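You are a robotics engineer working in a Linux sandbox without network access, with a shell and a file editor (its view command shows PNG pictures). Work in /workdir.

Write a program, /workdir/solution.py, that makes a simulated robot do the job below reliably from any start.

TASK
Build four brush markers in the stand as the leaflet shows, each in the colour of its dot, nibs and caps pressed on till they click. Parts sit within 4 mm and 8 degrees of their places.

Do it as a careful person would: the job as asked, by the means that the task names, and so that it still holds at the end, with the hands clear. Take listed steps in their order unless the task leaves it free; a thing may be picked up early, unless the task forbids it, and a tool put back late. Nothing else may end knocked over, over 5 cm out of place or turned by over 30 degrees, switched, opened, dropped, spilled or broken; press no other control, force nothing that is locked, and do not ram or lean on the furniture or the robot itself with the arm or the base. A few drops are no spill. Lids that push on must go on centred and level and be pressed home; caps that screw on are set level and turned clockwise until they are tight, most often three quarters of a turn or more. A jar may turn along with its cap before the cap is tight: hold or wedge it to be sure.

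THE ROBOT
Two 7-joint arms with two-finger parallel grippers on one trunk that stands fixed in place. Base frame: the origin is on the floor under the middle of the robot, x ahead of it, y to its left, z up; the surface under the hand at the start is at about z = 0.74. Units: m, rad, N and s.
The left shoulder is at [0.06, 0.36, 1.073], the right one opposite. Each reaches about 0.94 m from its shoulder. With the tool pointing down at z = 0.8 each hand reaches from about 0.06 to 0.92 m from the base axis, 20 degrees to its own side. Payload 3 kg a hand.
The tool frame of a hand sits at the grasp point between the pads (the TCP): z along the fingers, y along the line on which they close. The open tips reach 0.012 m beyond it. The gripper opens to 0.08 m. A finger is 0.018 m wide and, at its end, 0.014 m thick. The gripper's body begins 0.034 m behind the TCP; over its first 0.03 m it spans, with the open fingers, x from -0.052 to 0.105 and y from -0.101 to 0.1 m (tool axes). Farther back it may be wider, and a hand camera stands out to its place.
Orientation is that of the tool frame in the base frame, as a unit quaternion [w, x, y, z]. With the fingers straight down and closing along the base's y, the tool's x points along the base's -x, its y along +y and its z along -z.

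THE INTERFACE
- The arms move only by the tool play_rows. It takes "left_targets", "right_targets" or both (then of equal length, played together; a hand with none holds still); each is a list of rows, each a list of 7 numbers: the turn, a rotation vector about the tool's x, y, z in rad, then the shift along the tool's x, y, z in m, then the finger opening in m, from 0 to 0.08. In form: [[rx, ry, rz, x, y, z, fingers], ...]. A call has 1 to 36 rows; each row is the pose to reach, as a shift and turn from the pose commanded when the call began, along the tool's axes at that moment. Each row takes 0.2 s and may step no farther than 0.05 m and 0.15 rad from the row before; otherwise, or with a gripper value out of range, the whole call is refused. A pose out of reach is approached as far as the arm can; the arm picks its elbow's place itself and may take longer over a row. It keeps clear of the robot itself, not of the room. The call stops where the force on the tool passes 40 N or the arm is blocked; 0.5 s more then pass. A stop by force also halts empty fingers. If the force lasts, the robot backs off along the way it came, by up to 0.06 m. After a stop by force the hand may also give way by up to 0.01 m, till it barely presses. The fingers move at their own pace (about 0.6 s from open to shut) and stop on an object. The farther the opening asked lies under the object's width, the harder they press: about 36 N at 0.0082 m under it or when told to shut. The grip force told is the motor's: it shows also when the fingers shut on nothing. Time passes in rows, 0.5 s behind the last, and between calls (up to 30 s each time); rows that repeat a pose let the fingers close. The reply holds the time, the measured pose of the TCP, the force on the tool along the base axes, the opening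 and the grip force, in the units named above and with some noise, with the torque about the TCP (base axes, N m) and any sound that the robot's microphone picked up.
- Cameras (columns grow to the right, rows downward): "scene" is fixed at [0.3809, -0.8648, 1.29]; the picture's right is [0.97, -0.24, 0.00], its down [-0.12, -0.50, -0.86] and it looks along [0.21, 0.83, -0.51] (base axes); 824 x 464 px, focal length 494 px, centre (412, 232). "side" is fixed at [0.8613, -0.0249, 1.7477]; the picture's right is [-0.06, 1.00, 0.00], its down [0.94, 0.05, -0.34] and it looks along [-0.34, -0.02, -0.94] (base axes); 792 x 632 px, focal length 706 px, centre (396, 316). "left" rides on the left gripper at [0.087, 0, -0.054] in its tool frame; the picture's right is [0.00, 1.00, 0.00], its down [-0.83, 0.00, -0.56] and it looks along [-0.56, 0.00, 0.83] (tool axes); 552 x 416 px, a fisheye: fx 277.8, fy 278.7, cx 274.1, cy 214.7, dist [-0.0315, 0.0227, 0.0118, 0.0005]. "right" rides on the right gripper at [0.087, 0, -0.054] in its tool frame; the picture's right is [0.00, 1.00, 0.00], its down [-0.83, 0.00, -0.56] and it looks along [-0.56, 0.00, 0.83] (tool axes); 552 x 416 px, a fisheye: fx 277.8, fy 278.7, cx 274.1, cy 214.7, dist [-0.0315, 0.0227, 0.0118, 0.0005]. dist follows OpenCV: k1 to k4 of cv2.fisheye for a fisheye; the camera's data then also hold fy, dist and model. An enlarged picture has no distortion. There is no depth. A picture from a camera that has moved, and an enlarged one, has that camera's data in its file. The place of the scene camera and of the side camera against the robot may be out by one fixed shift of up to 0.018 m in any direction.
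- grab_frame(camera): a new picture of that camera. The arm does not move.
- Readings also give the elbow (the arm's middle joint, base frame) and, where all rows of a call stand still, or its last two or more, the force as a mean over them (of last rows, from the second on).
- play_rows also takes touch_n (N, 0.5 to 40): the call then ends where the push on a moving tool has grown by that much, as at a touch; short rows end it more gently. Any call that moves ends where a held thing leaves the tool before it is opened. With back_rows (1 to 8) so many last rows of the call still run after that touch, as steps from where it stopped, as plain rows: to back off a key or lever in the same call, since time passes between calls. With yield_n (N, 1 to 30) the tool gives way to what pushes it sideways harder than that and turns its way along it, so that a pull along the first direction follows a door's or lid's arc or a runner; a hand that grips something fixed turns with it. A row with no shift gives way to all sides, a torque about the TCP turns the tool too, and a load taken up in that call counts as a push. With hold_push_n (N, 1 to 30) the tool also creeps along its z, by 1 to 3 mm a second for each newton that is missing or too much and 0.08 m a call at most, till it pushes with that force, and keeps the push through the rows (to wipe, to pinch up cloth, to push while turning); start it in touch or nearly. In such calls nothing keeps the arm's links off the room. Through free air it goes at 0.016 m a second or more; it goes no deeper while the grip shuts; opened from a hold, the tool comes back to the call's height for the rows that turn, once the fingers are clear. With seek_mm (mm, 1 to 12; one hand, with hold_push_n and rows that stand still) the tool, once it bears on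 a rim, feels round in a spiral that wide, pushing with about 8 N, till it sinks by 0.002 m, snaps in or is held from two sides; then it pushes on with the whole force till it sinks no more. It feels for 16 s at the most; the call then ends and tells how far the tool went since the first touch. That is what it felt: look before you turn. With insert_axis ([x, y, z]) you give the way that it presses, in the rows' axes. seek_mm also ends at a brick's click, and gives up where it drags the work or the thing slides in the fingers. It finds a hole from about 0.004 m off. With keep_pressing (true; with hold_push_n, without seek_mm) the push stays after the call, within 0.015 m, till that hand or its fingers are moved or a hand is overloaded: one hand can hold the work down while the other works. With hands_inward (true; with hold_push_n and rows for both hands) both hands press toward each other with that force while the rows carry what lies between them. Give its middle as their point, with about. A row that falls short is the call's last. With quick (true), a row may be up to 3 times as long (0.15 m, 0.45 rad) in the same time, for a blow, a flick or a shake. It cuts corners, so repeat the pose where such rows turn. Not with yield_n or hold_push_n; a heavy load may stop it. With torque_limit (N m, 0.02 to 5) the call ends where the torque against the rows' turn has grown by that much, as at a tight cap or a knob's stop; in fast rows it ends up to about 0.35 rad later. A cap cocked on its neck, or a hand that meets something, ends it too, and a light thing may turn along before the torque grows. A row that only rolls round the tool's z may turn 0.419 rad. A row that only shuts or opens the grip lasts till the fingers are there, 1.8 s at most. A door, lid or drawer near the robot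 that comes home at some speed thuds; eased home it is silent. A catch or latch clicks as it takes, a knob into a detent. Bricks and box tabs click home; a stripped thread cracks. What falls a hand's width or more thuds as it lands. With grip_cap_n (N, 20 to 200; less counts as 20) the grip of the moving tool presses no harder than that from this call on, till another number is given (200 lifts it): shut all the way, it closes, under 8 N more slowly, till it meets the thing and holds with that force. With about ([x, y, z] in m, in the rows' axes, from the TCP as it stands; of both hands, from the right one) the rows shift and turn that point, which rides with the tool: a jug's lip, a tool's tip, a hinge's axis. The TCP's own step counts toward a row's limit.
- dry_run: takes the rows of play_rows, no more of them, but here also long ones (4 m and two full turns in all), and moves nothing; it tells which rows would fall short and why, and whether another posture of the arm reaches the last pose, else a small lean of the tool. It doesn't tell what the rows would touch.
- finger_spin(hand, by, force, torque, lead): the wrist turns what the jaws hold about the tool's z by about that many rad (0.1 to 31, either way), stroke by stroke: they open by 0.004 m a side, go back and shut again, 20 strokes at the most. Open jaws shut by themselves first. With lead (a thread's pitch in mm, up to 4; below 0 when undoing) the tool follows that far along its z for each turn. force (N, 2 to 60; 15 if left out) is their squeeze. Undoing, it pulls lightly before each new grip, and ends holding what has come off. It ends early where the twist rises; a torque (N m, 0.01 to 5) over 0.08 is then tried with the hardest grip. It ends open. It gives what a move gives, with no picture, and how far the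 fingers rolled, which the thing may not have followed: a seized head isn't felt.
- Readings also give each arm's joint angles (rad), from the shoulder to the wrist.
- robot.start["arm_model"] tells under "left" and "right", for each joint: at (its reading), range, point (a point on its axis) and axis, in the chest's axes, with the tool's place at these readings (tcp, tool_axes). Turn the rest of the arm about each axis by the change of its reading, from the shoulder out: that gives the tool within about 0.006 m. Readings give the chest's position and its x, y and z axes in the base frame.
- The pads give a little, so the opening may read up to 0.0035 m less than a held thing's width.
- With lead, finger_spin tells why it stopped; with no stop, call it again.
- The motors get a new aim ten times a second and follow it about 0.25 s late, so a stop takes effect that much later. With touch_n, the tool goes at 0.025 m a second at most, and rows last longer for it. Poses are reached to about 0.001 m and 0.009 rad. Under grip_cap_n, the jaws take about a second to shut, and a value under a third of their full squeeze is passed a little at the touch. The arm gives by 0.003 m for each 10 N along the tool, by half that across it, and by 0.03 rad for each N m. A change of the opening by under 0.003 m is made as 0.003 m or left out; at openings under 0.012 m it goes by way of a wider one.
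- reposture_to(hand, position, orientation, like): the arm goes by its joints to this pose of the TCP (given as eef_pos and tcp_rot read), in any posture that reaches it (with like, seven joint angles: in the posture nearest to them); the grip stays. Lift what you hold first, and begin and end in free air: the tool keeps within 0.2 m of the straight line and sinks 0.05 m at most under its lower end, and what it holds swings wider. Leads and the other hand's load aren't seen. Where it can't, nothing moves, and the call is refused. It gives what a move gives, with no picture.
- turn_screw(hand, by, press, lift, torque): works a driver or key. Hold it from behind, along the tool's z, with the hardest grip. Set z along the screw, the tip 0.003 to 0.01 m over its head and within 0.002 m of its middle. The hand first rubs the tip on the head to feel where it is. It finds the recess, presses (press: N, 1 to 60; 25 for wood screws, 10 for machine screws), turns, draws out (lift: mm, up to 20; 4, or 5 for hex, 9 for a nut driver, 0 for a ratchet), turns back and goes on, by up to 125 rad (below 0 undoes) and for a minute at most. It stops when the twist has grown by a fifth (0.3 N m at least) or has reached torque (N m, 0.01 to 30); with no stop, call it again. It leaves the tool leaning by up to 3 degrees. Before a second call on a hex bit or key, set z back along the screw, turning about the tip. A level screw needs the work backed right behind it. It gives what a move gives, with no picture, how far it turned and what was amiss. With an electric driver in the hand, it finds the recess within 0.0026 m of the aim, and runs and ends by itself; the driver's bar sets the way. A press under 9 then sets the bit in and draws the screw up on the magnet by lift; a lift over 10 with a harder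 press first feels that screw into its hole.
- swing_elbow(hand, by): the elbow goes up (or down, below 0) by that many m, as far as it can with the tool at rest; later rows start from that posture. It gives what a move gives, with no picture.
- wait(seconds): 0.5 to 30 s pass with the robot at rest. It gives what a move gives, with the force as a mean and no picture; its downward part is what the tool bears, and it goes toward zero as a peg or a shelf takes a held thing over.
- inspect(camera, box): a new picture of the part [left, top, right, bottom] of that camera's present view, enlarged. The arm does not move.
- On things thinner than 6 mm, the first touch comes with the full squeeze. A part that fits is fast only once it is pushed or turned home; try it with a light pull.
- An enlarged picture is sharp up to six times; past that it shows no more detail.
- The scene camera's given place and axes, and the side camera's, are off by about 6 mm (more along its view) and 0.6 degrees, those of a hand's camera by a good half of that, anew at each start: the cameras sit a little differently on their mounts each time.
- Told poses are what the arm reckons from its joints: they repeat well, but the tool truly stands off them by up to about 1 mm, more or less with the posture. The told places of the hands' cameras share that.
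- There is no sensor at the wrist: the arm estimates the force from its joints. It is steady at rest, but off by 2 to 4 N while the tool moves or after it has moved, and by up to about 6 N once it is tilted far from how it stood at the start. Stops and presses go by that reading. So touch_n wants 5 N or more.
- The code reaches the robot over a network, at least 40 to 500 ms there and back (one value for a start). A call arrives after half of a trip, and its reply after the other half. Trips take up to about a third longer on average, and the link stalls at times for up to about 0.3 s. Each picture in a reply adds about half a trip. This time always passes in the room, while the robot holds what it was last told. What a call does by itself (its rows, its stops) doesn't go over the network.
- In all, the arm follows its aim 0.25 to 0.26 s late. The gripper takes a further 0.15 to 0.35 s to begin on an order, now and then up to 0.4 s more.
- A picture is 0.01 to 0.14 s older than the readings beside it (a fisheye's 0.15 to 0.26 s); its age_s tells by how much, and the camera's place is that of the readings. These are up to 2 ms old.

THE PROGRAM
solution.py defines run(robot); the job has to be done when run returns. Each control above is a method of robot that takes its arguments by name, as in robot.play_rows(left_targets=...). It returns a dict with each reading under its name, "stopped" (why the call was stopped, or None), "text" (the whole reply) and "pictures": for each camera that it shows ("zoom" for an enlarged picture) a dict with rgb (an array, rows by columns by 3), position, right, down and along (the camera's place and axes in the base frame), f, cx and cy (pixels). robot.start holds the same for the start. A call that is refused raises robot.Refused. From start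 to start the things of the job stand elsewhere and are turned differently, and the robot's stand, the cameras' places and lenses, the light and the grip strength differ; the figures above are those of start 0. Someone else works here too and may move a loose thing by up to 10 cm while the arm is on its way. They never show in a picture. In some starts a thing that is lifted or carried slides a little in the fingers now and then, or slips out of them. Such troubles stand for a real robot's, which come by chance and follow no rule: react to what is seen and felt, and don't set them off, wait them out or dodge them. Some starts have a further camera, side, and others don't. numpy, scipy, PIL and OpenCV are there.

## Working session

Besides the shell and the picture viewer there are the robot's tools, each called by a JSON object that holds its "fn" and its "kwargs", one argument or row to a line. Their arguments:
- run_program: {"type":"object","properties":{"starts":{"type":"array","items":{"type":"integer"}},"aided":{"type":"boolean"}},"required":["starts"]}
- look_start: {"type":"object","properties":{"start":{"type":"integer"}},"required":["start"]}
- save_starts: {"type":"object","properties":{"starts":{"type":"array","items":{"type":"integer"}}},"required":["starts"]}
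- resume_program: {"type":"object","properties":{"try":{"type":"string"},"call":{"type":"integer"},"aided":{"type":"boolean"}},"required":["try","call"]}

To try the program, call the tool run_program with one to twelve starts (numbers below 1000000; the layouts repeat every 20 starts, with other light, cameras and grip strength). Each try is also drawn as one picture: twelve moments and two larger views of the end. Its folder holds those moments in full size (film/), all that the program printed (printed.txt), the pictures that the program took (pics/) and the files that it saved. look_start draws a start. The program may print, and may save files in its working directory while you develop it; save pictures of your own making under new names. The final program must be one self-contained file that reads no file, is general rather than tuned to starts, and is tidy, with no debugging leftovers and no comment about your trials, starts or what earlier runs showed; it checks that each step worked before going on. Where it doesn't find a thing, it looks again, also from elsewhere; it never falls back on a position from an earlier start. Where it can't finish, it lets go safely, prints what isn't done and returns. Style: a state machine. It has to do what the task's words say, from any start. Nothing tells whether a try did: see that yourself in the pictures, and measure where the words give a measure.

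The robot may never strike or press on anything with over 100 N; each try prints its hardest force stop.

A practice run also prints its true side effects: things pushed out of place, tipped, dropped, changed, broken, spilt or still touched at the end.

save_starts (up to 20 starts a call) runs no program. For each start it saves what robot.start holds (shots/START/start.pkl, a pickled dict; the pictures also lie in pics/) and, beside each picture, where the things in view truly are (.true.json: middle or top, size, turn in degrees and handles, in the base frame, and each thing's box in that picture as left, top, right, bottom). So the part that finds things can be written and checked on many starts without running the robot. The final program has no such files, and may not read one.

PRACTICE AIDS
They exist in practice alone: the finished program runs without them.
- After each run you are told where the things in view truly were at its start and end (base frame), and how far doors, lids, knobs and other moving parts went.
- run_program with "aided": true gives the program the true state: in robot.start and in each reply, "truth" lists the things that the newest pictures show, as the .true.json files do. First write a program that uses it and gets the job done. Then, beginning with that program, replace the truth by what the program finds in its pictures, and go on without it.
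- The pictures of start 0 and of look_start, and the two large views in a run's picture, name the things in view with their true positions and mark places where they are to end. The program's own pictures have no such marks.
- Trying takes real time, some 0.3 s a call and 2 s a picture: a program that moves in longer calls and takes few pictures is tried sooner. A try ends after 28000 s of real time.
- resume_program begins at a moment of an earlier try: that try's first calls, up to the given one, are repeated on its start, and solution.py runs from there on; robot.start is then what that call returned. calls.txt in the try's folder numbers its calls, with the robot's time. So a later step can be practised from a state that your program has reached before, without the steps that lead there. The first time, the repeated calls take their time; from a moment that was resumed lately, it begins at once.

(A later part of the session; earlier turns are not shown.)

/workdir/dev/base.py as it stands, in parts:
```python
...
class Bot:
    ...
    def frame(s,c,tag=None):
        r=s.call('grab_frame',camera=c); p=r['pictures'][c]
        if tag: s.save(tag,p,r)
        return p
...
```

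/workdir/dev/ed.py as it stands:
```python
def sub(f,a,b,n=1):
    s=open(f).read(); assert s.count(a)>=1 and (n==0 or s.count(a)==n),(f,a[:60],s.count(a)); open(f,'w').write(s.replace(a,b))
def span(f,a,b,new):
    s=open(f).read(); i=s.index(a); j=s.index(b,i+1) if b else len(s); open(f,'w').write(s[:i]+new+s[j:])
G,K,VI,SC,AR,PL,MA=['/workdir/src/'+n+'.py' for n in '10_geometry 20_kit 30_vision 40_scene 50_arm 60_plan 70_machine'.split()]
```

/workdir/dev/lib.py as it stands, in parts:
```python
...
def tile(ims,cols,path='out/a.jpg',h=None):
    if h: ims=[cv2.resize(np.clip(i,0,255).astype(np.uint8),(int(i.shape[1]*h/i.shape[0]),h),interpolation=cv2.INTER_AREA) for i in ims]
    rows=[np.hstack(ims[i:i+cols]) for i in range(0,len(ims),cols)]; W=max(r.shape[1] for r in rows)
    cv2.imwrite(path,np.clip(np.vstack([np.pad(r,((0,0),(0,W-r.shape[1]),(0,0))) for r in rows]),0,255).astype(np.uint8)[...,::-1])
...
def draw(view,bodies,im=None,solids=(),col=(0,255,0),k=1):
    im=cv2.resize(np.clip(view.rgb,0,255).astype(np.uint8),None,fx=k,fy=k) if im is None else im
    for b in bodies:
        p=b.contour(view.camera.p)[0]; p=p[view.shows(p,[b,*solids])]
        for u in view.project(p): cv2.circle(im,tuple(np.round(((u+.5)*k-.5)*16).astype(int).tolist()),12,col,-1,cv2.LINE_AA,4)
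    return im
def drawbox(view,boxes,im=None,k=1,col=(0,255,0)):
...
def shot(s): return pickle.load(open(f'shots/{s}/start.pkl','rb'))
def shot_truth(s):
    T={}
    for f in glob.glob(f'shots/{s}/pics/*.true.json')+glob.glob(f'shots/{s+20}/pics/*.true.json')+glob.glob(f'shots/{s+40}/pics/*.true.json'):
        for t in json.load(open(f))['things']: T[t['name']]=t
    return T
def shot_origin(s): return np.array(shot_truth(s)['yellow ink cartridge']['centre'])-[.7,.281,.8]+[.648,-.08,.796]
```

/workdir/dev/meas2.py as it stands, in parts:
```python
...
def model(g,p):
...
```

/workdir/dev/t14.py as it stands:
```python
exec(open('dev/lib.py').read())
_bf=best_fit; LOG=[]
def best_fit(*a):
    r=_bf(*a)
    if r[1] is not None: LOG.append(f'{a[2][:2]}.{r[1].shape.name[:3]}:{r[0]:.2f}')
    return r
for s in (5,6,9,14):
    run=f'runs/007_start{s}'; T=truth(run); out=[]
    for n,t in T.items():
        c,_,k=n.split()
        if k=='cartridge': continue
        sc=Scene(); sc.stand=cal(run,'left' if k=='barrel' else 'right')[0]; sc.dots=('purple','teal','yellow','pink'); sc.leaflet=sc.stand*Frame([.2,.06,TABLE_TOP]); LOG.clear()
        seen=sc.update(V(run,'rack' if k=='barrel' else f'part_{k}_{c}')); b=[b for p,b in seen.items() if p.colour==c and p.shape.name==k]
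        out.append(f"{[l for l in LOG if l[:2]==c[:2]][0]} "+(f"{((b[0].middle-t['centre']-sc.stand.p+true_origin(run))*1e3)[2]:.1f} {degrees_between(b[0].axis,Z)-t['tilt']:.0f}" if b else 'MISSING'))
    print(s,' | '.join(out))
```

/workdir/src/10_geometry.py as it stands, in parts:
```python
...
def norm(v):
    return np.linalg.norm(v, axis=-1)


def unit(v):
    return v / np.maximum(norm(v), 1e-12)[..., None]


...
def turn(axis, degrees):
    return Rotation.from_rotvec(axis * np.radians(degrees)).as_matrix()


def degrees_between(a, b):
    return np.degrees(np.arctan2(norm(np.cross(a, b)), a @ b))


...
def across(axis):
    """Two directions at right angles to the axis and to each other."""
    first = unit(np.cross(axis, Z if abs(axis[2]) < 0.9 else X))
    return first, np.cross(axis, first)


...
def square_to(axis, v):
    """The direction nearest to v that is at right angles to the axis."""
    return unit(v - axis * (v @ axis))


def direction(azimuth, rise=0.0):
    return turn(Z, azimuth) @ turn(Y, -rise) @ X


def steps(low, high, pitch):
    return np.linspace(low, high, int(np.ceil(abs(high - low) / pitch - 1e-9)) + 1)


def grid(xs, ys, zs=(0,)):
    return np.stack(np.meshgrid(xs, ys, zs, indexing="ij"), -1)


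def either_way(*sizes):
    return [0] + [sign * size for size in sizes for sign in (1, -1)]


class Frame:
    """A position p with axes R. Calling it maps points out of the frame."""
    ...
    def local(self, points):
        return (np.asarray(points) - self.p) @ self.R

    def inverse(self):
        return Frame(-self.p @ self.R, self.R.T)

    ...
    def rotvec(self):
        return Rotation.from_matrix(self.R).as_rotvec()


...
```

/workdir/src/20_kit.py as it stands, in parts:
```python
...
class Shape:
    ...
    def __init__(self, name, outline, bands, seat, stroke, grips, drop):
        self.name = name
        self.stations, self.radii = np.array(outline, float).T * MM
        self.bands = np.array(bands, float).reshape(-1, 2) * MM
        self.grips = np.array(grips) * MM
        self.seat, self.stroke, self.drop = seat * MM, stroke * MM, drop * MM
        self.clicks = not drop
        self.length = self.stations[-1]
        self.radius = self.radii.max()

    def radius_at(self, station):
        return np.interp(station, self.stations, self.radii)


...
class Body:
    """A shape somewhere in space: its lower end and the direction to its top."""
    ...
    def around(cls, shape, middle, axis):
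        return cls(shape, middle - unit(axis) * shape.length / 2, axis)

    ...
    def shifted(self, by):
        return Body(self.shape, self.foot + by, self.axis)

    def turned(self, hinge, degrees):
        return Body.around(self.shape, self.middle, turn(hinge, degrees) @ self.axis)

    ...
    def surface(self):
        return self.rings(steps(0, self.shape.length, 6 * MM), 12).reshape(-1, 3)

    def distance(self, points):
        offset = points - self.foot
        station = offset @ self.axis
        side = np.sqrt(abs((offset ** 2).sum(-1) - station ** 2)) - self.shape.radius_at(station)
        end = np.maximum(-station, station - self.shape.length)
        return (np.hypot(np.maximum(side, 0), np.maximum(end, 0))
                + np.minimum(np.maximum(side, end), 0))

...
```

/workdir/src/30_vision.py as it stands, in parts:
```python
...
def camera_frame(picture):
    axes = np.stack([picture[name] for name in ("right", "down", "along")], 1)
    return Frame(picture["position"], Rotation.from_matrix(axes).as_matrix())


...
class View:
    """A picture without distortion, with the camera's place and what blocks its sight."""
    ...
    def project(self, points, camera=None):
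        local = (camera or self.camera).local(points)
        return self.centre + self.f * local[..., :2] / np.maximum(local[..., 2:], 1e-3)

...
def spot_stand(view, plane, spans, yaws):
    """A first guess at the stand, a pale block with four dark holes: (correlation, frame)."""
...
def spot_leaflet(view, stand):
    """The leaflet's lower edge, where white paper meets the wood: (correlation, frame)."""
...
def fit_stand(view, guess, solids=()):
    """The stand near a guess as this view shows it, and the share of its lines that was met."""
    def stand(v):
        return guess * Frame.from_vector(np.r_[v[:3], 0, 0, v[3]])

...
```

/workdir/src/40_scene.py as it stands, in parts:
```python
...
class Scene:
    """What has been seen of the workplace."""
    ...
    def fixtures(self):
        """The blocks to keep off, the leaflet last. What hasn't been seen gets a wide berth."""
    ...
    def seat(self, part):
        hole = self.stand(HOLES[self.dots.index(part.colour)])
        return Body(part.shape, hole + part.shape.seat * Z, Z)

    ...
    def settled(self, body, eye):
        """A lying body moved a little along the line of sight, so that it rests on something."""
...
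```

```bash
cd /workdir
cat > src/50_arm.py <<'EOF'
# ---------------------------------------------------------------- the robot

WIDE_OPEN = 0.08
PAD = (9 * MM, 11.5 * MM)       # a pad's outer corner along the tool's x and z
TOUCH = 7                       # N
LINK_RADIUS = 0.07
HAND_BLOCKS = [((-22, 22), (-104, 104), (-50, -34)), ((-28, 28), (-106, 106), (-112, -50)),
               ((-54, -28), (-17, 17), (-85, -48)), ((28, 88), (-8, 8), (-102, -72)),
               ((-45, 45), (-95, 60), (-190, -112))]
CAMERA_BLOCK = ((-14, 14), (-14, 14), (-31, -2))


class Setback(Exception):
    """A step didn't work out."""


def finger_blocks(opening):
    gap = opening / 2 / MM
    return [((-half, half), (side * (gap + inner), side * (gap + outer)), zs)
            for half, inner, outer, zs in ((9, 0, 14.5, (-7, 12)), (10, 1, 21, (-16, -7)),
                                           (11, 1, 26, (-34, -16))) for side in (-1, 1)]


def hand_axes(yaw, lean):
    """Fingers down, then leaning away from the camera's side, then turned about the vertical."""
    return turn(Z, yaw) @ turn(Y, 180 - lean)


def rotations(axis, angles):
    return Rotation.from_rotvec(np.outer(angles, axis))


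def angle_about(axis, u, v):
    return np.arctan2(np.cross(u, v) @ axis, (u * v).sum(-1) - (u @ axis) * (v @ axis))


def two_turns(a, b, u, v, sign):
    """The angles about the square axes a and b that turn u into v, and whether there are any."""
    rest = (u * u).sum(-1) - (v @ a) ** 2 - (u @ b) ** 2
    between = (np.outer(v @ a, a) + np.outer(u @ b, b)
               + np.outer(sign * np.sqrt(np.maximum(rest, 0)), np.cross(a, b)))
    return angle_about(a, between, v), angle_about(b, u, between), rest >= 0


class Kinematics:
    """A seven-joint arm whose first three axes meet, as do its fifth and sixth."""

    def __init__(self, model, chest):
        self.at = np.array(model["at"])
        self.low, self.high = np.array(model["range"]).T
        self.points = chest([*model["point"], model["tcp"]])
        self.axes = unit(np.array(model["axis"]) @ chest.R.T)
        self.tool = Rotation.from_matrix(chest.R @ np.array(model["tool_axes"]).T)

    def forward(self, postures):
        """For each posture, the tool's frame and points along the forearm."""
        total = Rotation.identity(len(postures))
        points = [np.tile(self.points[0], (len(postures), 1))]
        for axis, angles, link in zip(self.axes, (postures - self.at).T, np.diff(self.points, axis=0)):
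            total = total * rotations(axis, angles)
            points.append(points[-1] + total.apply(link))
        forearms = np.linspace(points[3], points[4], 6, axis=1)
        return [(Frame(p, R), forearm) for p, R, forearm in zip(points[7], total.as_matrix(), forearms)]

    def postures(self, pose):
        """The postures that reach a pose, over the range of the last joint."""
        axes = self.axes
        shoulder, _, _, elbow, wrist, _, flange, tcp = self.points
        roll, wrist_sign, shoulder_sign = grid(
            steps(self.low[6], self.high[6], 0.04) - self.at[6], (1, -1), (1, -1)).reshape(-1, 3).T
        whole = Rotation.from_matrix(pose.R) * self.tool.inv()
        reach = (rotations(axes[6], roll).apply(whole.inv().apply(shoulder - pose.p) + tcp - flange)
                 + flange - wrist)
        fore, upper = wrist - elbow, shoulder - elbow
        cosine = (fore @ fore + upper @ upper - norm(reach) ** 2) / (2 * norm(fore) * norm(upper))
        bent = angle_about(axes[3], fore, upper)
        bend = bent - np.sign(bent) * np.arccos(np.clip(cosine, -1, 1))
        twist, nod, possible = two_turns(axes[4], axes[5], reach,
                                         rotations(axes[3], -bend).apply(upper) - fore, wrist_sign)
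        for axis, angles in zip(axes[:2:-1], (roll, nod, twist, bend)):
            whole = whole * rotations(axis, -angles)
        swing, lift, _ = two_turns(axes[0], axes[1], axes[2], whole.apply(axes[2]), shoulder_sign)
        spin = (rotations(axes[1], -lift) * rotations(axes[0], -swing) * whole).as_rotvec() @ axes[2]
        angles = np.stack([swing, lift, spin, bend, twist, nod, roll], 1) + self.at
        angles = (angles - self.low) % (2 * np.pi) + self.low
        return angles[possible & (abs(cosine) < 1) & (angles < self.high).all(1)]

    def posture(self, pose, like, within=np.inf):
        """An easy posture for a pose, away from the limits and near another one, or None."""
        postures = self.postures(pose)
        room = np.minimum(postures - self.low, self.high - postures)
        room[:, 3] = np.minimum(room[:, 3], (postures[:, 3] - STRAIGHT_ELBOW) / 2)
        change = abs(postures - like)
        cost = (40 * (np.maximum(0.3 - room, 0) ** 2).sum(1) + 0.3 * postures[:, 2] ** 2
                + (0.15 + 1 / within) * change.sum(1))
        cost[(room.min(1) < 0.07) | (change.max(1) > within)] = np.inf
        return postures[cost.argmin()] if np.isfinite(cost).any() else None


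class Link:
    """The robot, with its latest readings and a count of the clicks that it has heard."""

    def __init__(self, robot):
        self.robot = robot
        self.readings = robot.start
        self.clicks = 0

    def call(self, control, **arguments):
        try:
            reply = getattr(self.robot, control)(**arguments)
        except self.robot.Refused as refusal:
            raise Setback(f"{control} was refused ({refusal})") from refusal
        if "left_eef_pos" in reply:
            self.readings = reply
        self.clicks += any(sound in str(reply.get("heard")) for sound in ("snap", "click"))
        return reply


class Arm:
    """One arm with its hand and camera. pose and opening are what it was last told."""

    def __init__(self, link, name):
        start = link.robot.start
        self.link, self.name = link, name
        self.kinematics = Kinematics(start["arm_model"][name],
                                     Frame(start["chest position"], np.array(start["chest axes"]).T))
        self.shoulder = self.kinematics.points[0]
        self.pose = self.measured_pose()
        self.opening = WIDE_OPEN
        self.lens = start["pictures"][name]
        self.mount = self.pose.inverse() * camera_frame(self.lens)
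        self.correction = Frame()
        self.shell = lru_cache(self.shell)

    def read(self, what):
        return np.array(self.link.readings[f"{self.name}_{what}"])

    def measured_pose(self):
        return Frame(self.read("eef_pos"),
                     Rotation.from_quat(np.roll(self.read("tcp_rot"), -1)).as_matrix())

    def bearing(self, point):
        x, y, _ = point - self.shoulder
        return np.degrees(np.arctan2(y, x))

    def posture(self, pose, rise=0.0):
        """A posture for the pose raised by so much, from which the hand can sink to the pose."""
        low = self.kinematics.posture(pose, self.read("joint angles"))
        if low is None or not rise:
            return low
        return self.kinematics.posture(pose.shifted(rise * Z), low, 0.2 + 5 * rise)

    def shell(self, opening):
        """The hand in pieces: points on each, the berth that it needs, its middle and radius."""
        pieces = [(Box(Frame(), *block), 3 * MM if i < 2 else 5 * MM, 0.8 * MM if i < 2 else 2 * MM)
                  for i, block in enumerate(finger_blocks(opening))]
        pieces += [(Box(self.mount, *CAMERA_BLOCK), 7 * MM, 8 * MM)]
        pieces += [(Box(Frame(), *block), 10 * MM, 5 * MM) for block in HAND_BLOCKS]
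        return ([box.surface(pitch) for box, pitch, _ in pieces], [berth for _, _, berth in pieces],
                np.array([box.frame.p for box, _, _ in pieces]),
                np.array([norm(box.half) + berth for box, _, berth in pieces]))

    def is_clear(self, pose, opening, solids, extra=0.0):
        """Whether the hand in that pose keeps its berth, and so much more, from the solids."""
        clouds, berths, middles, radii = self.shell(round(opening, 3))
        middles = pose(middles)
        return not any(solid.distance(pose(clouds[i])).min() < berths[i] + extra for solid in solids
                       for i in np.flatnonzero(solid.distance(middles) < radii + extra))

    def glide(self, goal, pace=0.025, rest=0, **options):
        """Goes straight to the goal, slowing down toward it. Gives why it stopped short, or None."""
        step = self.pose.inverse() * goal
        count = int(np.clip(np.ceil(max(norm(step.p) / pace, norm(step.rotvec()) / 0.07)), 1, 30))
        shares = 1 - np.r_[np.linspace(1, 0, count + 1)[1:], np.zeros(rest)] ** 1.8
        rows = [[*(share * step.rotvec()), *(share * step.p), self.opening] for share in shares]
        reply = self.link.call("play_rows", **{f"{self.name}_targets": np.array(rows).tolist()},
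                               **options)
        self.pose = self.measured_pose() if reply["stopped"] else goal
        return reply["stopped"]

    def move(self, goal, **options):
        if stopped := self.glide(goal, **options):
            raise Setback(f"the {self.name} arm was stopped ({stopped})")

    def set_fingers(self, opening):
        if abs(opening - self.opening) > MM:
            self.opening = opening
            self.glide(self.pose, rest=3)

    def route(self, goal, posture, solids, held):
        """The lowest clear way to a goal: (rise before it, postures on it, descent after it)."""
        def climbs(pose, posture):
            yield 0, posture
            for rise in np.arange(0.03, 0.25, 0.03):
                posture = self.kinematics.posture(pose.shifted(rise * Z), posture, 0.4)
                if posture is None or not self.is_clear(pose.shifted(rise * Z), width, solids):
                    return
                yield rise, posture

        def free(pose, forearm):
            return self.is_clear(pose, width, solids, 12 * MM) and all(
                solid.distance(forearm).min() > LINK_RADIUS
                and (not held or solid.distance(pose(load)).min() > 20 * MM) for solid in solids)

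        width, load = float(self.read("opening")), held and held.surface()
        ways = product(climbs(self.pose, self.read("joint angles")), climbs(goal, posture))
        for (rise, first), (descent, last) in sorted(ways, key=lambda way: way[0][0] + way[1][0]):
            path = np.linspace(first, last, 2 + int(norm(last - first) / 0.05))
            if all(free(*place) for place in self.kinematics.forward(path)):
                return rise, path, descent
        raise Setback(f"the {self.name} arm has no clear way")

    def follow(self, path):
        """Goes by the joints along a path, in legs that the tool follows fairly straight."""
        poses = [pose for pose, _ in self.kinematics.forward(path)]
        track = np.array([pose.p for pose in poses])
        sag = track[[0, -1], 2].min() - track[:, 2].min()
        if sag > 0.03 or norm(track - np.linspace(track[0], track[-1], len(track))).max() > 0.15:
            self.follow(path[:len(path) // 2 + 1])
            self.follow(path[len(path) // 2:])
            return
        reply = self.link.call(
            "reposture_to", hand=self.name, position=track[-1].tolist(), like=path[-1].tolist(),
            orientation=np.roll(Rotation.from_matrix(poses[-1].R).as_quat(), 1).tolist())
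        self.pose = self.measured_pose() if reply["stopped"] else poses[-1]
        if reply["stopped"]:
            raise Setback(f"the {self.name} arm was stopped ({reply['stopped']})")

    def travel(self, goal, posture, solids, held=None):
        rise, path, descent = self.route(goal, posture, solids, held)
        if rise:
            self.move(self.pose.shifted(rise * Z))
        self.follow(path)
        if descent:
            self.move(goal)

    def blinds(self, pose, opening):
        return [Box(pose, *block) for block in finger_blocks(opening) + HAND_BLOCKS[:2]]

    def photograph(self, point, radius):
        """An enlarged picture of what lies within the radius of a point."""
        lens = self.lens
        middle = (self.pose * self.mount).local(point)
        rim = middle + radius * np.array([-X, -Y, X, Y])
        angles = np.arctan2(norm(rim[:, :2]), rim[:, 2])
        spread = angles * np.polyval([*lens["dist"][::-1], 1], angles ** 2)
        pixels = [lens["cx"], lens["cy"]] + lens["f"] * spread[:, None] * unit(rim[:, :2])
        box = np.clip(pixels[range(4), (0, 1, 0, 1)], 0, lens["rgb"].shape[1::-1] * 2)
        reply = self.link.call("inspect", camera=self.name, box=box.astype(int).tolist())
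        view = View(reply["pictures"]["zoom"], self.correction)
        view.tool = view.told * self.mount.inverse()
        view.blinds = self.blinds(view.tool, self.read("opening"))
        return view


EOF
sed -i 's/^LINK_RADIUS = 0.07/LINK_RADIUS = 0.07\nSTRAIGHT_ELBOW = 0.467          # the fourth joint'"'"'s angle at full stretch/' src/50_arm.py
cat > src/60_plan.py <<'EOF'
# ---------------------------------------------------------------- planning

HOVER = 0.04                    # the hand stops so high over its work to look at it
WORKING_TILTS = (50, 57, 43, 64, 36)
ANY_TILT = [sign * tilt for tilt in (90, 70, 110, 55, 125, 40, 140) for sign in (1, -1)]
BITES = np.array([12, 9, 7.2, 5.5, 3.5]) * MM
GAPS = np.array([16, 10, 6]) * MM

# A pose of the tool, the fingers' opening there, and the posture for coming down to it.
Move = namedtuple("Move", "pose opening posture")


def grip(shape, tilt, station, bite):
    """A part in the hand, in the tool's frame.

    The fingers point down its axis but for the tilt, and their corners pass the axis by the bite.
    """
    axis = turn(Y, tilt) @ -Z
    side = square_to(axis, -Z)
    return Body(shape, -station * axis - (abs(side[::2]) @ PAD - bite) * side, axis)


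def holding(held, body, side):
    """The tool's pose that has the held part in the body's place, with the hand on that side."""
    def axes(axis, side):
        side = square_to(axis, side)
        return np.stack([axis, side, np.cross(axis, side)], 1)

    R = axes(body.axis, side) @ axes(held.axis, -Z).T
    return Frame(body.foot - R @ held.foot, R)


def nearby(solids, point):
    return sorted((solid for solid in solids if solid.distance(point) < 0.22),
                  key=lambda solid: solid.distance(point))


def grasps(arm, body, solids, tilts, stations, least_bite, skews=(0,)):
    """Ways to take a body, the plainest first: (the part in the hand, the move).

    With a skew, the closing fingers swing a lying part round by that angle.
    """
    shape = body.shape
    solids = [*nearby(solids, body.middle), body]
    front = -X if body.upright else Z
    spins = either_way(*range(15, 180, 15)) if body.upright else either_way(7, 14, 22, 35)
    ways = sorted(product(enumerate(tilts), spins, skews),
                  key=lambda way: 3 * way[0][0] + abs(way[1]) + abs(way[2]))
    for (_, tilt), spin, skew in ways:
        aim = body.turned(Z, skew)
        side = turn(aim.axis, spin) @ front
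        posture = arm.posture(holding(grip(shape, tilt, stations[0], 7 * MM), aim, side), HOVER)
        if posture is None:
            continue
        gaps = GAPS + 0.03 * np.radians(abs(skew))
        for station, gap, bite in product(stations, gaps, BITES[BITES >= least_bite]):
            held = grip(shape, tilt, station, bite)
            move = Move(holding(held, aim, side), 2 * shape.radius + gap, None)
            if all(arm.is_clear(move.pose.shifted(rise * Z), move.opening, solids)
                   for rise in steps(0, HOVER, 0.01)):
                if (posture := arm.posture(move.pose, HOVER)) is not None:
                    yield held, move._replace(posture=posture)
                break


def placing(arm, held, place, sides, drops, rise, solids):
    """The move that lets the held part go as close over a place as there is room for, or None."""
    solids = nearby(solids, place.middle)
    for side in sides:
        pose = holding(held, place, side)
        for drop, gap in product(drops, GAPS[1:]):
            move = Move(pose.shifted(drop * Z), 2 * held.shape.radius + gap, None)
            if all(arm.is_clear(move.pose, opening, solids)
                   for opening in (move.opening, 2 * held.shape.radius)):
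                if (posture := arm.posture(move.pose, rise - drop)) is not None:
                    return move._replace(posture=posture)
                break
    return None


def mounting(arm, scene, part, held):
    """The move that puts the held part on its seat with the camera on the joint, or None."""
    shape = part.shape
    if held.axis[0] > -0.45 or -held.foot @ held.axis < min(shape.grips) - 8 * MM:
        return None
    sides = [scene.stand.R @ direction(180 + yaw) for yaw in either_way(8, 16, 25, 40)]
    drops = steps(min(shape.drop, 12 * MM), shape.drop, 4 * MM)
    return placing(arm, held, scene.seat(part), sides, drops, shape.stroke + HOVER, scene.solids(part))


def direct_grasp(arms, scene, part, body):
    """A grasp from which the part can be mounted: (arm, the part in the hand, move), or None."""
    shape = part.shape
    for arm in arms:
        tilts = [tilt for tilt in WORKING_TILTS
                 if mounting(arm, scene, part, grip(shape, tilt, shape.grips[0], 7 * MM))]
        for held, move in grasps(arm, body, scene.solids(part), tilts, shape.grips, 0.6 * shape.radius):
            if mounting(arm, scene, part, held):
                return arm, held, move
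    return None


def laying(arm, arms, scene, part, held):
    """A free place on the board from which the part can be mounted: (body, move), or None."""
    shape, solids = part.shape, scene.solids(part)
    spots = scene.stand(grid((-0.15, -0.11, -0.18), steps(-0.32, 0.32, 0.04),
                             [BOARD_TOP + shape.radius]).reshape(-1, 3))
    handy = scene.stand([-0.15, np.clip(scene.stand.local(arm.shoulder)[1], -0.16, 0.08), BOARD_TOP])
    for spot in sorted(spots, key=lambda spot: norm(spot - handy)):
        if min(solid.distance(spot) for solid in solids[2:]) < shape.length / 2 + 0.025:
            continue
        for azimuth in (0, 180, 30, -30, 150, -150, 60, -60, 120, -120):
            body = Body.around(shape, spot, scene.stand.R @ direction(azimuth))
            move = placing(arm, held, body, [Z], steps(MM, 9 * MM, MM), HOVER, solids)
            if move and direct_grasp(arms, scene, part, body):
                return body, move
    return None


def plan_grasp(arms, scene, part):
    """How to take a part: directly if that can be done, else so that it can be laid down better."""
    body, shape = scene.loose[part], part.shape
    ends = [body, body.turned(across(body.axis)[0], 180)][:1 + shape.reversible]
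    for body in sorted(ends, key=lambda body: -body.axis[2]):
        if plan := direct_grasp(arms, scene, part, body):
            return plan
    middle = shape.stations[shape.radii == shape.radius].mean()
    stations = middle * np.array([1, 1.4, 0.6, 1.7, 0.3])
    for arm in arms:
        for held, move in grasps(arm, body, scene.solids(part), ANY_TILT, stations, 0,
                                 [0] if body.upright else either_way(15, 30)):
            if laying(arm, arms, scene, part, held):
                return arm, held, move
    raise Setback("no hand can get at it")


EOF
python3 - <<'EOF'
exec(open('dev/ed.py').read())
sub(K,'''        self.radius = self.radii.max()
''','''        self.radius = self.radii.max()
        self.reversible = np.allclose(self.radii, self.radii[::-1])
''')
EOF
cat > dev/p1.py <<'EOF'
exec(open('dev/lib.py').read())
class FakeRobot:
    class Refused(Exception): pass
    def __init__(s,st): s.start=st
def true_body(sh,t,sign):
    ax=Z if t['tilt']==0 else direction(t['yaw']+sign*90,90-t['tilt'])
    return Body.around(sh,np.array(t['centre']),ax)
def setup(s):
    st=shot(s); link=Link(FakeRobot(st)); arms=[Arm(link,n) for n in('left','right')]
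    sc=Scene(); sc.stand=Frame(shot_origin(s)); sc.dots=('purple','teal','yellow','pink'); sc.spare_slots=[SLOTS[2]]
    q,sc.leaflet=spot_leaflet(View(st['pictures']['side']),sc.stand)
    for n,t in shot_truth(s).items():
        c,_,k=n.split(); sh=[x for x in SHAPES if x.name==k][0]; b=true_body(sh,t,-1 if sh is BARREL else 1)
        sc.loose[Part(sh,c)]=sc.settled(b,b.middle+.1*Z)
    return arms,sc,q
if __name__=='__main__':
  for s in map(int,sys.argv[1:]):
    arms,sc,q=setup(s); out=[]; t0=time.time()
    for sh in SHAPES:
        for c in sc.dots:
            p=Part(sh,c); b=sc.loose[p]; t=time.time()
            try:
                arm,held,mv=plan_grasp(sorted(arms,key=lambda a:norm(a.shoulder-b.middle)),sc,p); m=mounting(arm,sc,p,held)
                tilt=np.degrees(np.arctan2(-held.axis[0],-held.axis[2])); spin=np.degrees(np.arcsin(mv.pose.R[2,1]))
                out.append(f"{arm.name[0]}{tilt:.0f}"+(f"/{spin:.0f}" if abs(spin)>1 else '')+('' if m else '*'))
            except Setback: out.append('FAIL')
            del sc.loose[p]; sc.mounted.add(p)
        out.append('|')
    l=sc.stand.inverse()*sc.leaflet; print(s,' '.join(out),f'{time.time()-t0:.0f}s leaf {q:.2f}',l.p[:2].round(2),np.degrees(l.rotvec()[2]).round())
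EOF
(python3 dev/p1.py 0 1 2 3 4 5 6 7 8 9 > out/p1a.txt 2>&1 & python3 dev/p1.py 10 11 12 13 14 15 16 17 18 19 > out/p1b.txt 2>&1; wait); cat out/p1a.txt out/p1b.txt
```

```text
0 l50 l50 l57 l50 | l50 l36 l50 l50 | r50 r90* r90* r90* | r50 r50 r90* r50 | 14s leaf 0.80 [0.2  0.05] 7.0
1 l50 l50 l57 l50 | l50 l36 l50 l50 | r50 r50 r90/7* r90* | r50 r50 r50 r90* | 5s leaf 0.87 [ 0.23 -0.12] 5.0
2 l50 l50 l57 l50 | l50 l36 l50 l50 | r50 r90* r57 r57 | r50 r50 r50 r90* | 5s leaf 0.89 [ 0.22 -0.  ] 6.0
3 l50 l50 l57 l50 | l50 l36 l50 l50 | r90* r50 r50 r50 | r90 r90 r110* r50 | 8s leaf 0.87 [ 0.24 -0.02] 5.0
4 l50 l50 l57 l50 | l50 l36 l50 l50 | r50 r110* r50 r90* | r50 r57 r50 r50 | 5s leaf 0.81 [0.18 0.01] 6.0
5 l50 l50 l57 l50 | l50 l36 l50 l50 | r64 r50 r57 r70* | r50 l90* l70/-7 l90 | 6s leaf 0.86 [0.2  0.06] 8.0
6 l50 l50 l57 l50 | l50 l36 l50 l50 | r50 r90* l57 l90* | r50 r50 l70/-7 r50 | 8s leaf 0.87 [0.22 0.02] 13.0
7 l50 l50 l57 l50 | l50 l36 l50 l50 | r57 l50 r57 r50 | r43 r50 r90* r50 | 4s leaf 0.80 [ 0.21 -0.1 ] 11.0
8 l50 l50 l57 l50 | l50 l36 l50 l50 | r90/-7* r64 r64 l-90* | r50 r90* r50 r50 | 6s leaf 0.79 [0.19 0.09] 3.0
9 l50 l50 l57 l50 | l50 l36 l50 l50 | r90/7* l50 r50 r57 | r110* r90* r90* r90* | 8s leaf 0.80 [ 0.23 -0.01] 15.0
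10 l50 l50 l57 l50 | l50 l36 l50 l50 | r90/7* r50 r90* l50 | l50 r90* r50 r50 | 5s leaf 0.86 [ 0.18 -0.1 ] -3.0
11 l50 l50 l57 l50 | l50 l36 l50 l50 | r50 r50 r90/7* r110* | r50 r57 r57 r50 | 4s leaf 0.86 [ 0.21 -0.15] 3.0
12 l50 l50 l57 l50 | l50 l36 l50 l50 | r50 r50 r57 r90* | r90* r50 r50 r64 | 4s leaf 0.68 [0.21 0.06] -4.0
13 l50 l50 l57 l50 | l50 l36 l50 l50 | r50 l90* r50 r90/7* | l64 r50 r50 r50 | 5s leaf 0.79 [0.2  0.04] -5.0
14 l50 l50 l57 l50 | l50 l36 l50 l50 | r50 r50 r50 r57 | r90* l57 FAIL r40 | 12s leaf 0.88 [0.22 0.05] 2.0
15 l50 l50 l57 l50 | l50 l36 l50 l50 | FAIL l50 r57/14 l90* | r50 r50 r50 r50 | 20s leaf 0.88 [0.22 0.06] -11.0
16 l50 l50 l57 l50 | l50 l36 l50 l50 | r-90* l90* r50 r-90* | r90/-7* r50 r50 r50 | 8s leaf 0.87 [0.22 0.05] -9.0
17 l50 l50 l57 l50 | l50 l36 l50 l50 | l70/7 r50 FAIL r-90/-7* | l90* l90* r50 r50 | 35s leaf 0.85 [ 0.22 -0.08] 13.0
18 l50 l50 l57 l50 | l50 l36 l50 l50 | r50 r50 r50 FAIL | r110* r50 r50 r50 | 30s leaf 0.55 [0.21 0.12] -4.0
19 l50 l50 l57 l50 | l50 l36 l50 l50 | FAIL r50 r90* r50 | r90* r64 r50 r50 | 32s leaf 0.83 [ 0.18 -0.01] 3.0
```

```bash
cd /workdir; cat > dev/p2.py <<'EOF'
__name__='x'; exec(open('dev/p1.py').read())
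ims=[]
for s,sh,c in ((14,CAP,'yellow'),(15,NIB,'purple'),(17,NIB,'yellow'),(18,NIB,'pink'),(19,NIB,'purple'),(0,NIB,'pink')):
    arms,sc,q=setup(s); v=View(shot(s)['pictures']['side']); F,_=fit_stand(v,spot_stand(v,sc.stand,(.09,.17),(0,))[1]); v.camera=v.camera.shifted(sc.stand.p-F.p)
    b=sc.loose[Part(sh,c)]; print(s,sc.stand.local(b.middle),b.axis); k=4; im=drawbox(v,sc.fixtures()[1:],draw(v,sc.loose.values(),k=k),k=k,col=(255,0,0)); u=np.maximum(v.project(b.middle).astype(int),60)*k; ims.append(im[u[1]-240:u[1]+240,u[0]-240:u[0]+240])
tile(ims,3,h=400)
EOF
python3 dev/p2.py
```

```text
14 [ 0.147  -0.045  -0.0455] [-0.1045  0.9945  0.    ]
15 [ 0.019  -0.42   -0.0474] [0.9945 0.1045 0.    ]
17 [-0.07   -0.084  -0.0354] [-0.6157 -0.788   0.    ]
18 [ 0.142  -0.164  -0.0474] [0.1219 0.9925 0.    ]
19 [-0.038  -0.136  -0.0354] [ 0.7771 -0.6293  0.    ]
0 [-0.099  -0.317  -0.0356] [-0.6486 -0.6956 -0.309 ]
```

View /workdir/out/a.jpg

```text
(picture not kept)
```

```bash
cd /workdir
python3 - <<'EOF'
exec(open('dev/ed.py').read())
sub(PL,'''    if held.axis[0] > -0.45 or -held.foot @ held.axis < min(shape.grips) - 8 * MM:
''','''    tilt = np.degrees(np.arctan2(-held.axis[0], -held.axis[2]))
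    if not 28 < tilt < 72 or (shape.clicks and bite_on(held) < 3.5 * MM):
''')
sub(PL,'''def holding(''','''def bite_on(held):
    side = square_to(held.axis, -Z)
    return abs(side[::2]) @ PAD + held.foot @ side


def holding(''')
span(PL,'def grasps(','def placing(','''def sinks_clear(arm, pose, opening, solids):
    return all(arm.is_clear(pose.shifted(rise * Z), opening, solids) for rise in steps(0, HOVER, 0.01))


def grasps(arm, body, solids, tilts, stations, least_bite=0.6):
    """Ways to take a body, the plainest first: (the part in the hand, the move)."""
    shape = body.shape
    solids = [*nearby(solids, body.middle), body]
    spins = either_way(*range(15, 180, 15)) if body.upright else either_way(6, 12, 20, 32)
    bites = BITES[BITES >= least_bite * shape.radius]
    for (_, tilt), spin in sorted(product(enumerate(tilts), spins),
                                  key=lambda way: 3 * way[0][0] + abs(way[1])):
        side = turn(body.axis, spin) @ (-X if body.upright else Z)
        if arm.posture(holding(grip(shape, tilt, stations[0], 7 * MM), body, side)) is None:
            continue
        for station, gap, bite in product(stations, GAPS, bites):
            held = grip(shape, tilt, station, bite)
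            pose, opening = holding(held, body, side), 2 * shape.radius + gap
            if sinks_clear(arm, pose, opening, solids):
                if (posture := arm.posture(pose, HOVER)) is not None:
                    yield held, Move(pose, opening, posture)
                break


''')
span(PL,'def plan_grasp(',None,'''def any_grasps(arm, body, solids, least_bite):
    shape = body.shape
    middle = shape.stations[shape.radii == shape.radius].mean()
    return grasps(arm, body, solids, ANY_TILT, middle * np.array([1, 1.4, 0.6, 1.7, 0.3]), least_bite)


def plan_grasp(arms, scene, part, least_bite):
    """A direct grasp, else one from which the part can be laid down better, else None."""
    body = scene.loose[part]
    ends = [body, body.turned(across(body.axis)[0], 180)][:1 + part.shape.reversible]
    for body in sorted(ends, key=lambda body: -body.axis[2]):
        if plan := direct_grasp(arms, scene, part, body):
            return plan
    for arm in arms:
        for held, move in any_grasps(arm, body, scene.solids(part), least_bite):
            if laying(arm, arms, scene, part, held):
                return arm, held, move
    return None


def pushes(arm, body, way, solids):
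    """Moves that set the shut fingers down where they can push a body by that way."""
    heading = unit(way)
    azimuth = np.degrees(np.arctan2(way[1], way[0]))
    outward = direction(arm.bearing(body.middle) - 90)
    for lean, yaw, share in product((0, 25, 50), (0, 180, 90, 270), (0.4, 0.15, 0.8)):
        R = turn(outward, lean) @ hand_axes(azimuth + yaw, 0)
        tips = np.vstack(arm.shell(0)[0][:2]) @ R.T
        station = share * body.shape.length
        lowest = tips[tips[:, 2] < tips[:, 2].min() + MM].mean(0)
        touch = Frame(body.at(station) - lowest, R)
        if arm.posture(touch) is None:
            continue
        for height in steps(-3 * MM, 0.55 * body.shape.radius_at(station), 2 * MM):
            starts = (touch.shifted(height * Z - back * heading) for back in steps(0.01, 0.07, 3 * MM))
            start = next((pose for pose in starts if sinks_clear(arm, pose, 0, [body])), None)
            if start and sinks_clear(arm, start := start.shifted(-2 * MM * heading), 0, solids) and all(
                    arm.is_clear(start.shifted(done * way), 0, solids) for done in steps(0, 1, 0.1)):
                if (posture := arm.posture(start, HOVER)) is not None:
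                    yield Move(start, 0.0, posture)
                break


def plan_shove(arms, scene, part):
    """A push that leaves room to take a part that is hemmed in: (arm, move, way), or None."""
    body = scene.loose[part]
    solids = nearby(scene.solids(part), body.middle)
    surface = body.surface()
    for length, angle in product((0.02, 0.035, 0.055, 0.09, 0.14), range(0, 360, 30)):
        way = length * turn(Z, angle) @ square_to(Z, body.axis + MM * X)
        pushed = body.shifted(way - 4 * MM * unit(way))
        swept = (surface + np.outer(steps(0, 1, 0.1), way)[:, None]).reshape(-1, 3)
        if scene.stand.local(pushed.middle)[0] < -0.2 or any(
                solid.distance(swept).min() < min(solid.distance(surface).min(), 0) - MM
                for solid in solids):
            continue
        for arm in arms:
            if any(any_grasps(arm, pushed, solids, 0.6)):
                for move in pushes(arm, body, way, solids):
                    return arm, move, way
    return None


''')
sub('dev/p1.py','''            try:
                arm,held,mv=plan_grasp(sorted(arms,key=lambda a:norm(a.shoulder-b.middle)),sc,p); m=mounting(arm,sc,p,held)
                tilt=np.degrees(np.arctan2(-held.axis[0],-held.axis[2])); spin=np.degrees(np.arcsin(mv.pose.R[2,1]))
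                out.append(f"{arm.name[0]}{tilt:.0f}"+(f"/{spin:.0f}" if abs(spin)>1 else '')+('' if m else '*'))
            except Setback: out.append('FAIL')
''','''            if sh in (NIB,CAP):
                o=[trial(arms,sc,p)]
                if abs(b.axis[2])<.01: sc.loose[p]=b.turned(Z,180); o.append(trial(arms,sc,p))
                out.append(','.join(o))
''')
sub('dev/p1.py',"if __name__==",'''def trial(arms,sc,p):
    b=sc.loose[p]; arms=sorted(arms,key=lambda a:norm(a.shoulder-b.middle)); t=time.time(); tag=''
    pl=plan_grasp(arms,sc,p,.6)
    if not pl:
        if sv:=plan_shove(arms,sc,p): return f'SHOVE{norm(sv[2])*1e3:.0f}@{degrees_between(sv[2],b.axis):.0f}({time.time()-t:.0f}s)'
        pl=plan_grasp(arms,sc,p,0); tag='WEAK'
        if not pl: return f'FAIL({time.time()-t:.0f}s)'
    arm,held,mv=pl; m=mounting(arm,sc,p,held)
    tilt=np.degrees(np.arctan2(-held.axis[0],-held.axis[2])); spin=np.degrees(np.arcsin(mv.pose.R[2,1]))
    return tag+arm.name[0]+(f"{spin:.0f}" if abs(spin)>1 else '')+('' if m else '*')
if __name__==''')
EOF
(OMP_NUM_THREADS=1 python3 dev/p1.py 0 2 4 6 8 10 12 14 16 18 > out/p1a.txt 2>&1 & OMP_NUM_THREADS=1 python3 dev/p1.py 1 3 5 7 9 11 13 15 17 19 > out/p1b.txt 2>&1; wait); cat out/p1a.txt out/p1b.txt | sed 's/leaf.*//'
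```

```text
Still running in the background as job /tmp/bash_jobs.1000/bc2871534010 (pid 2656).
```

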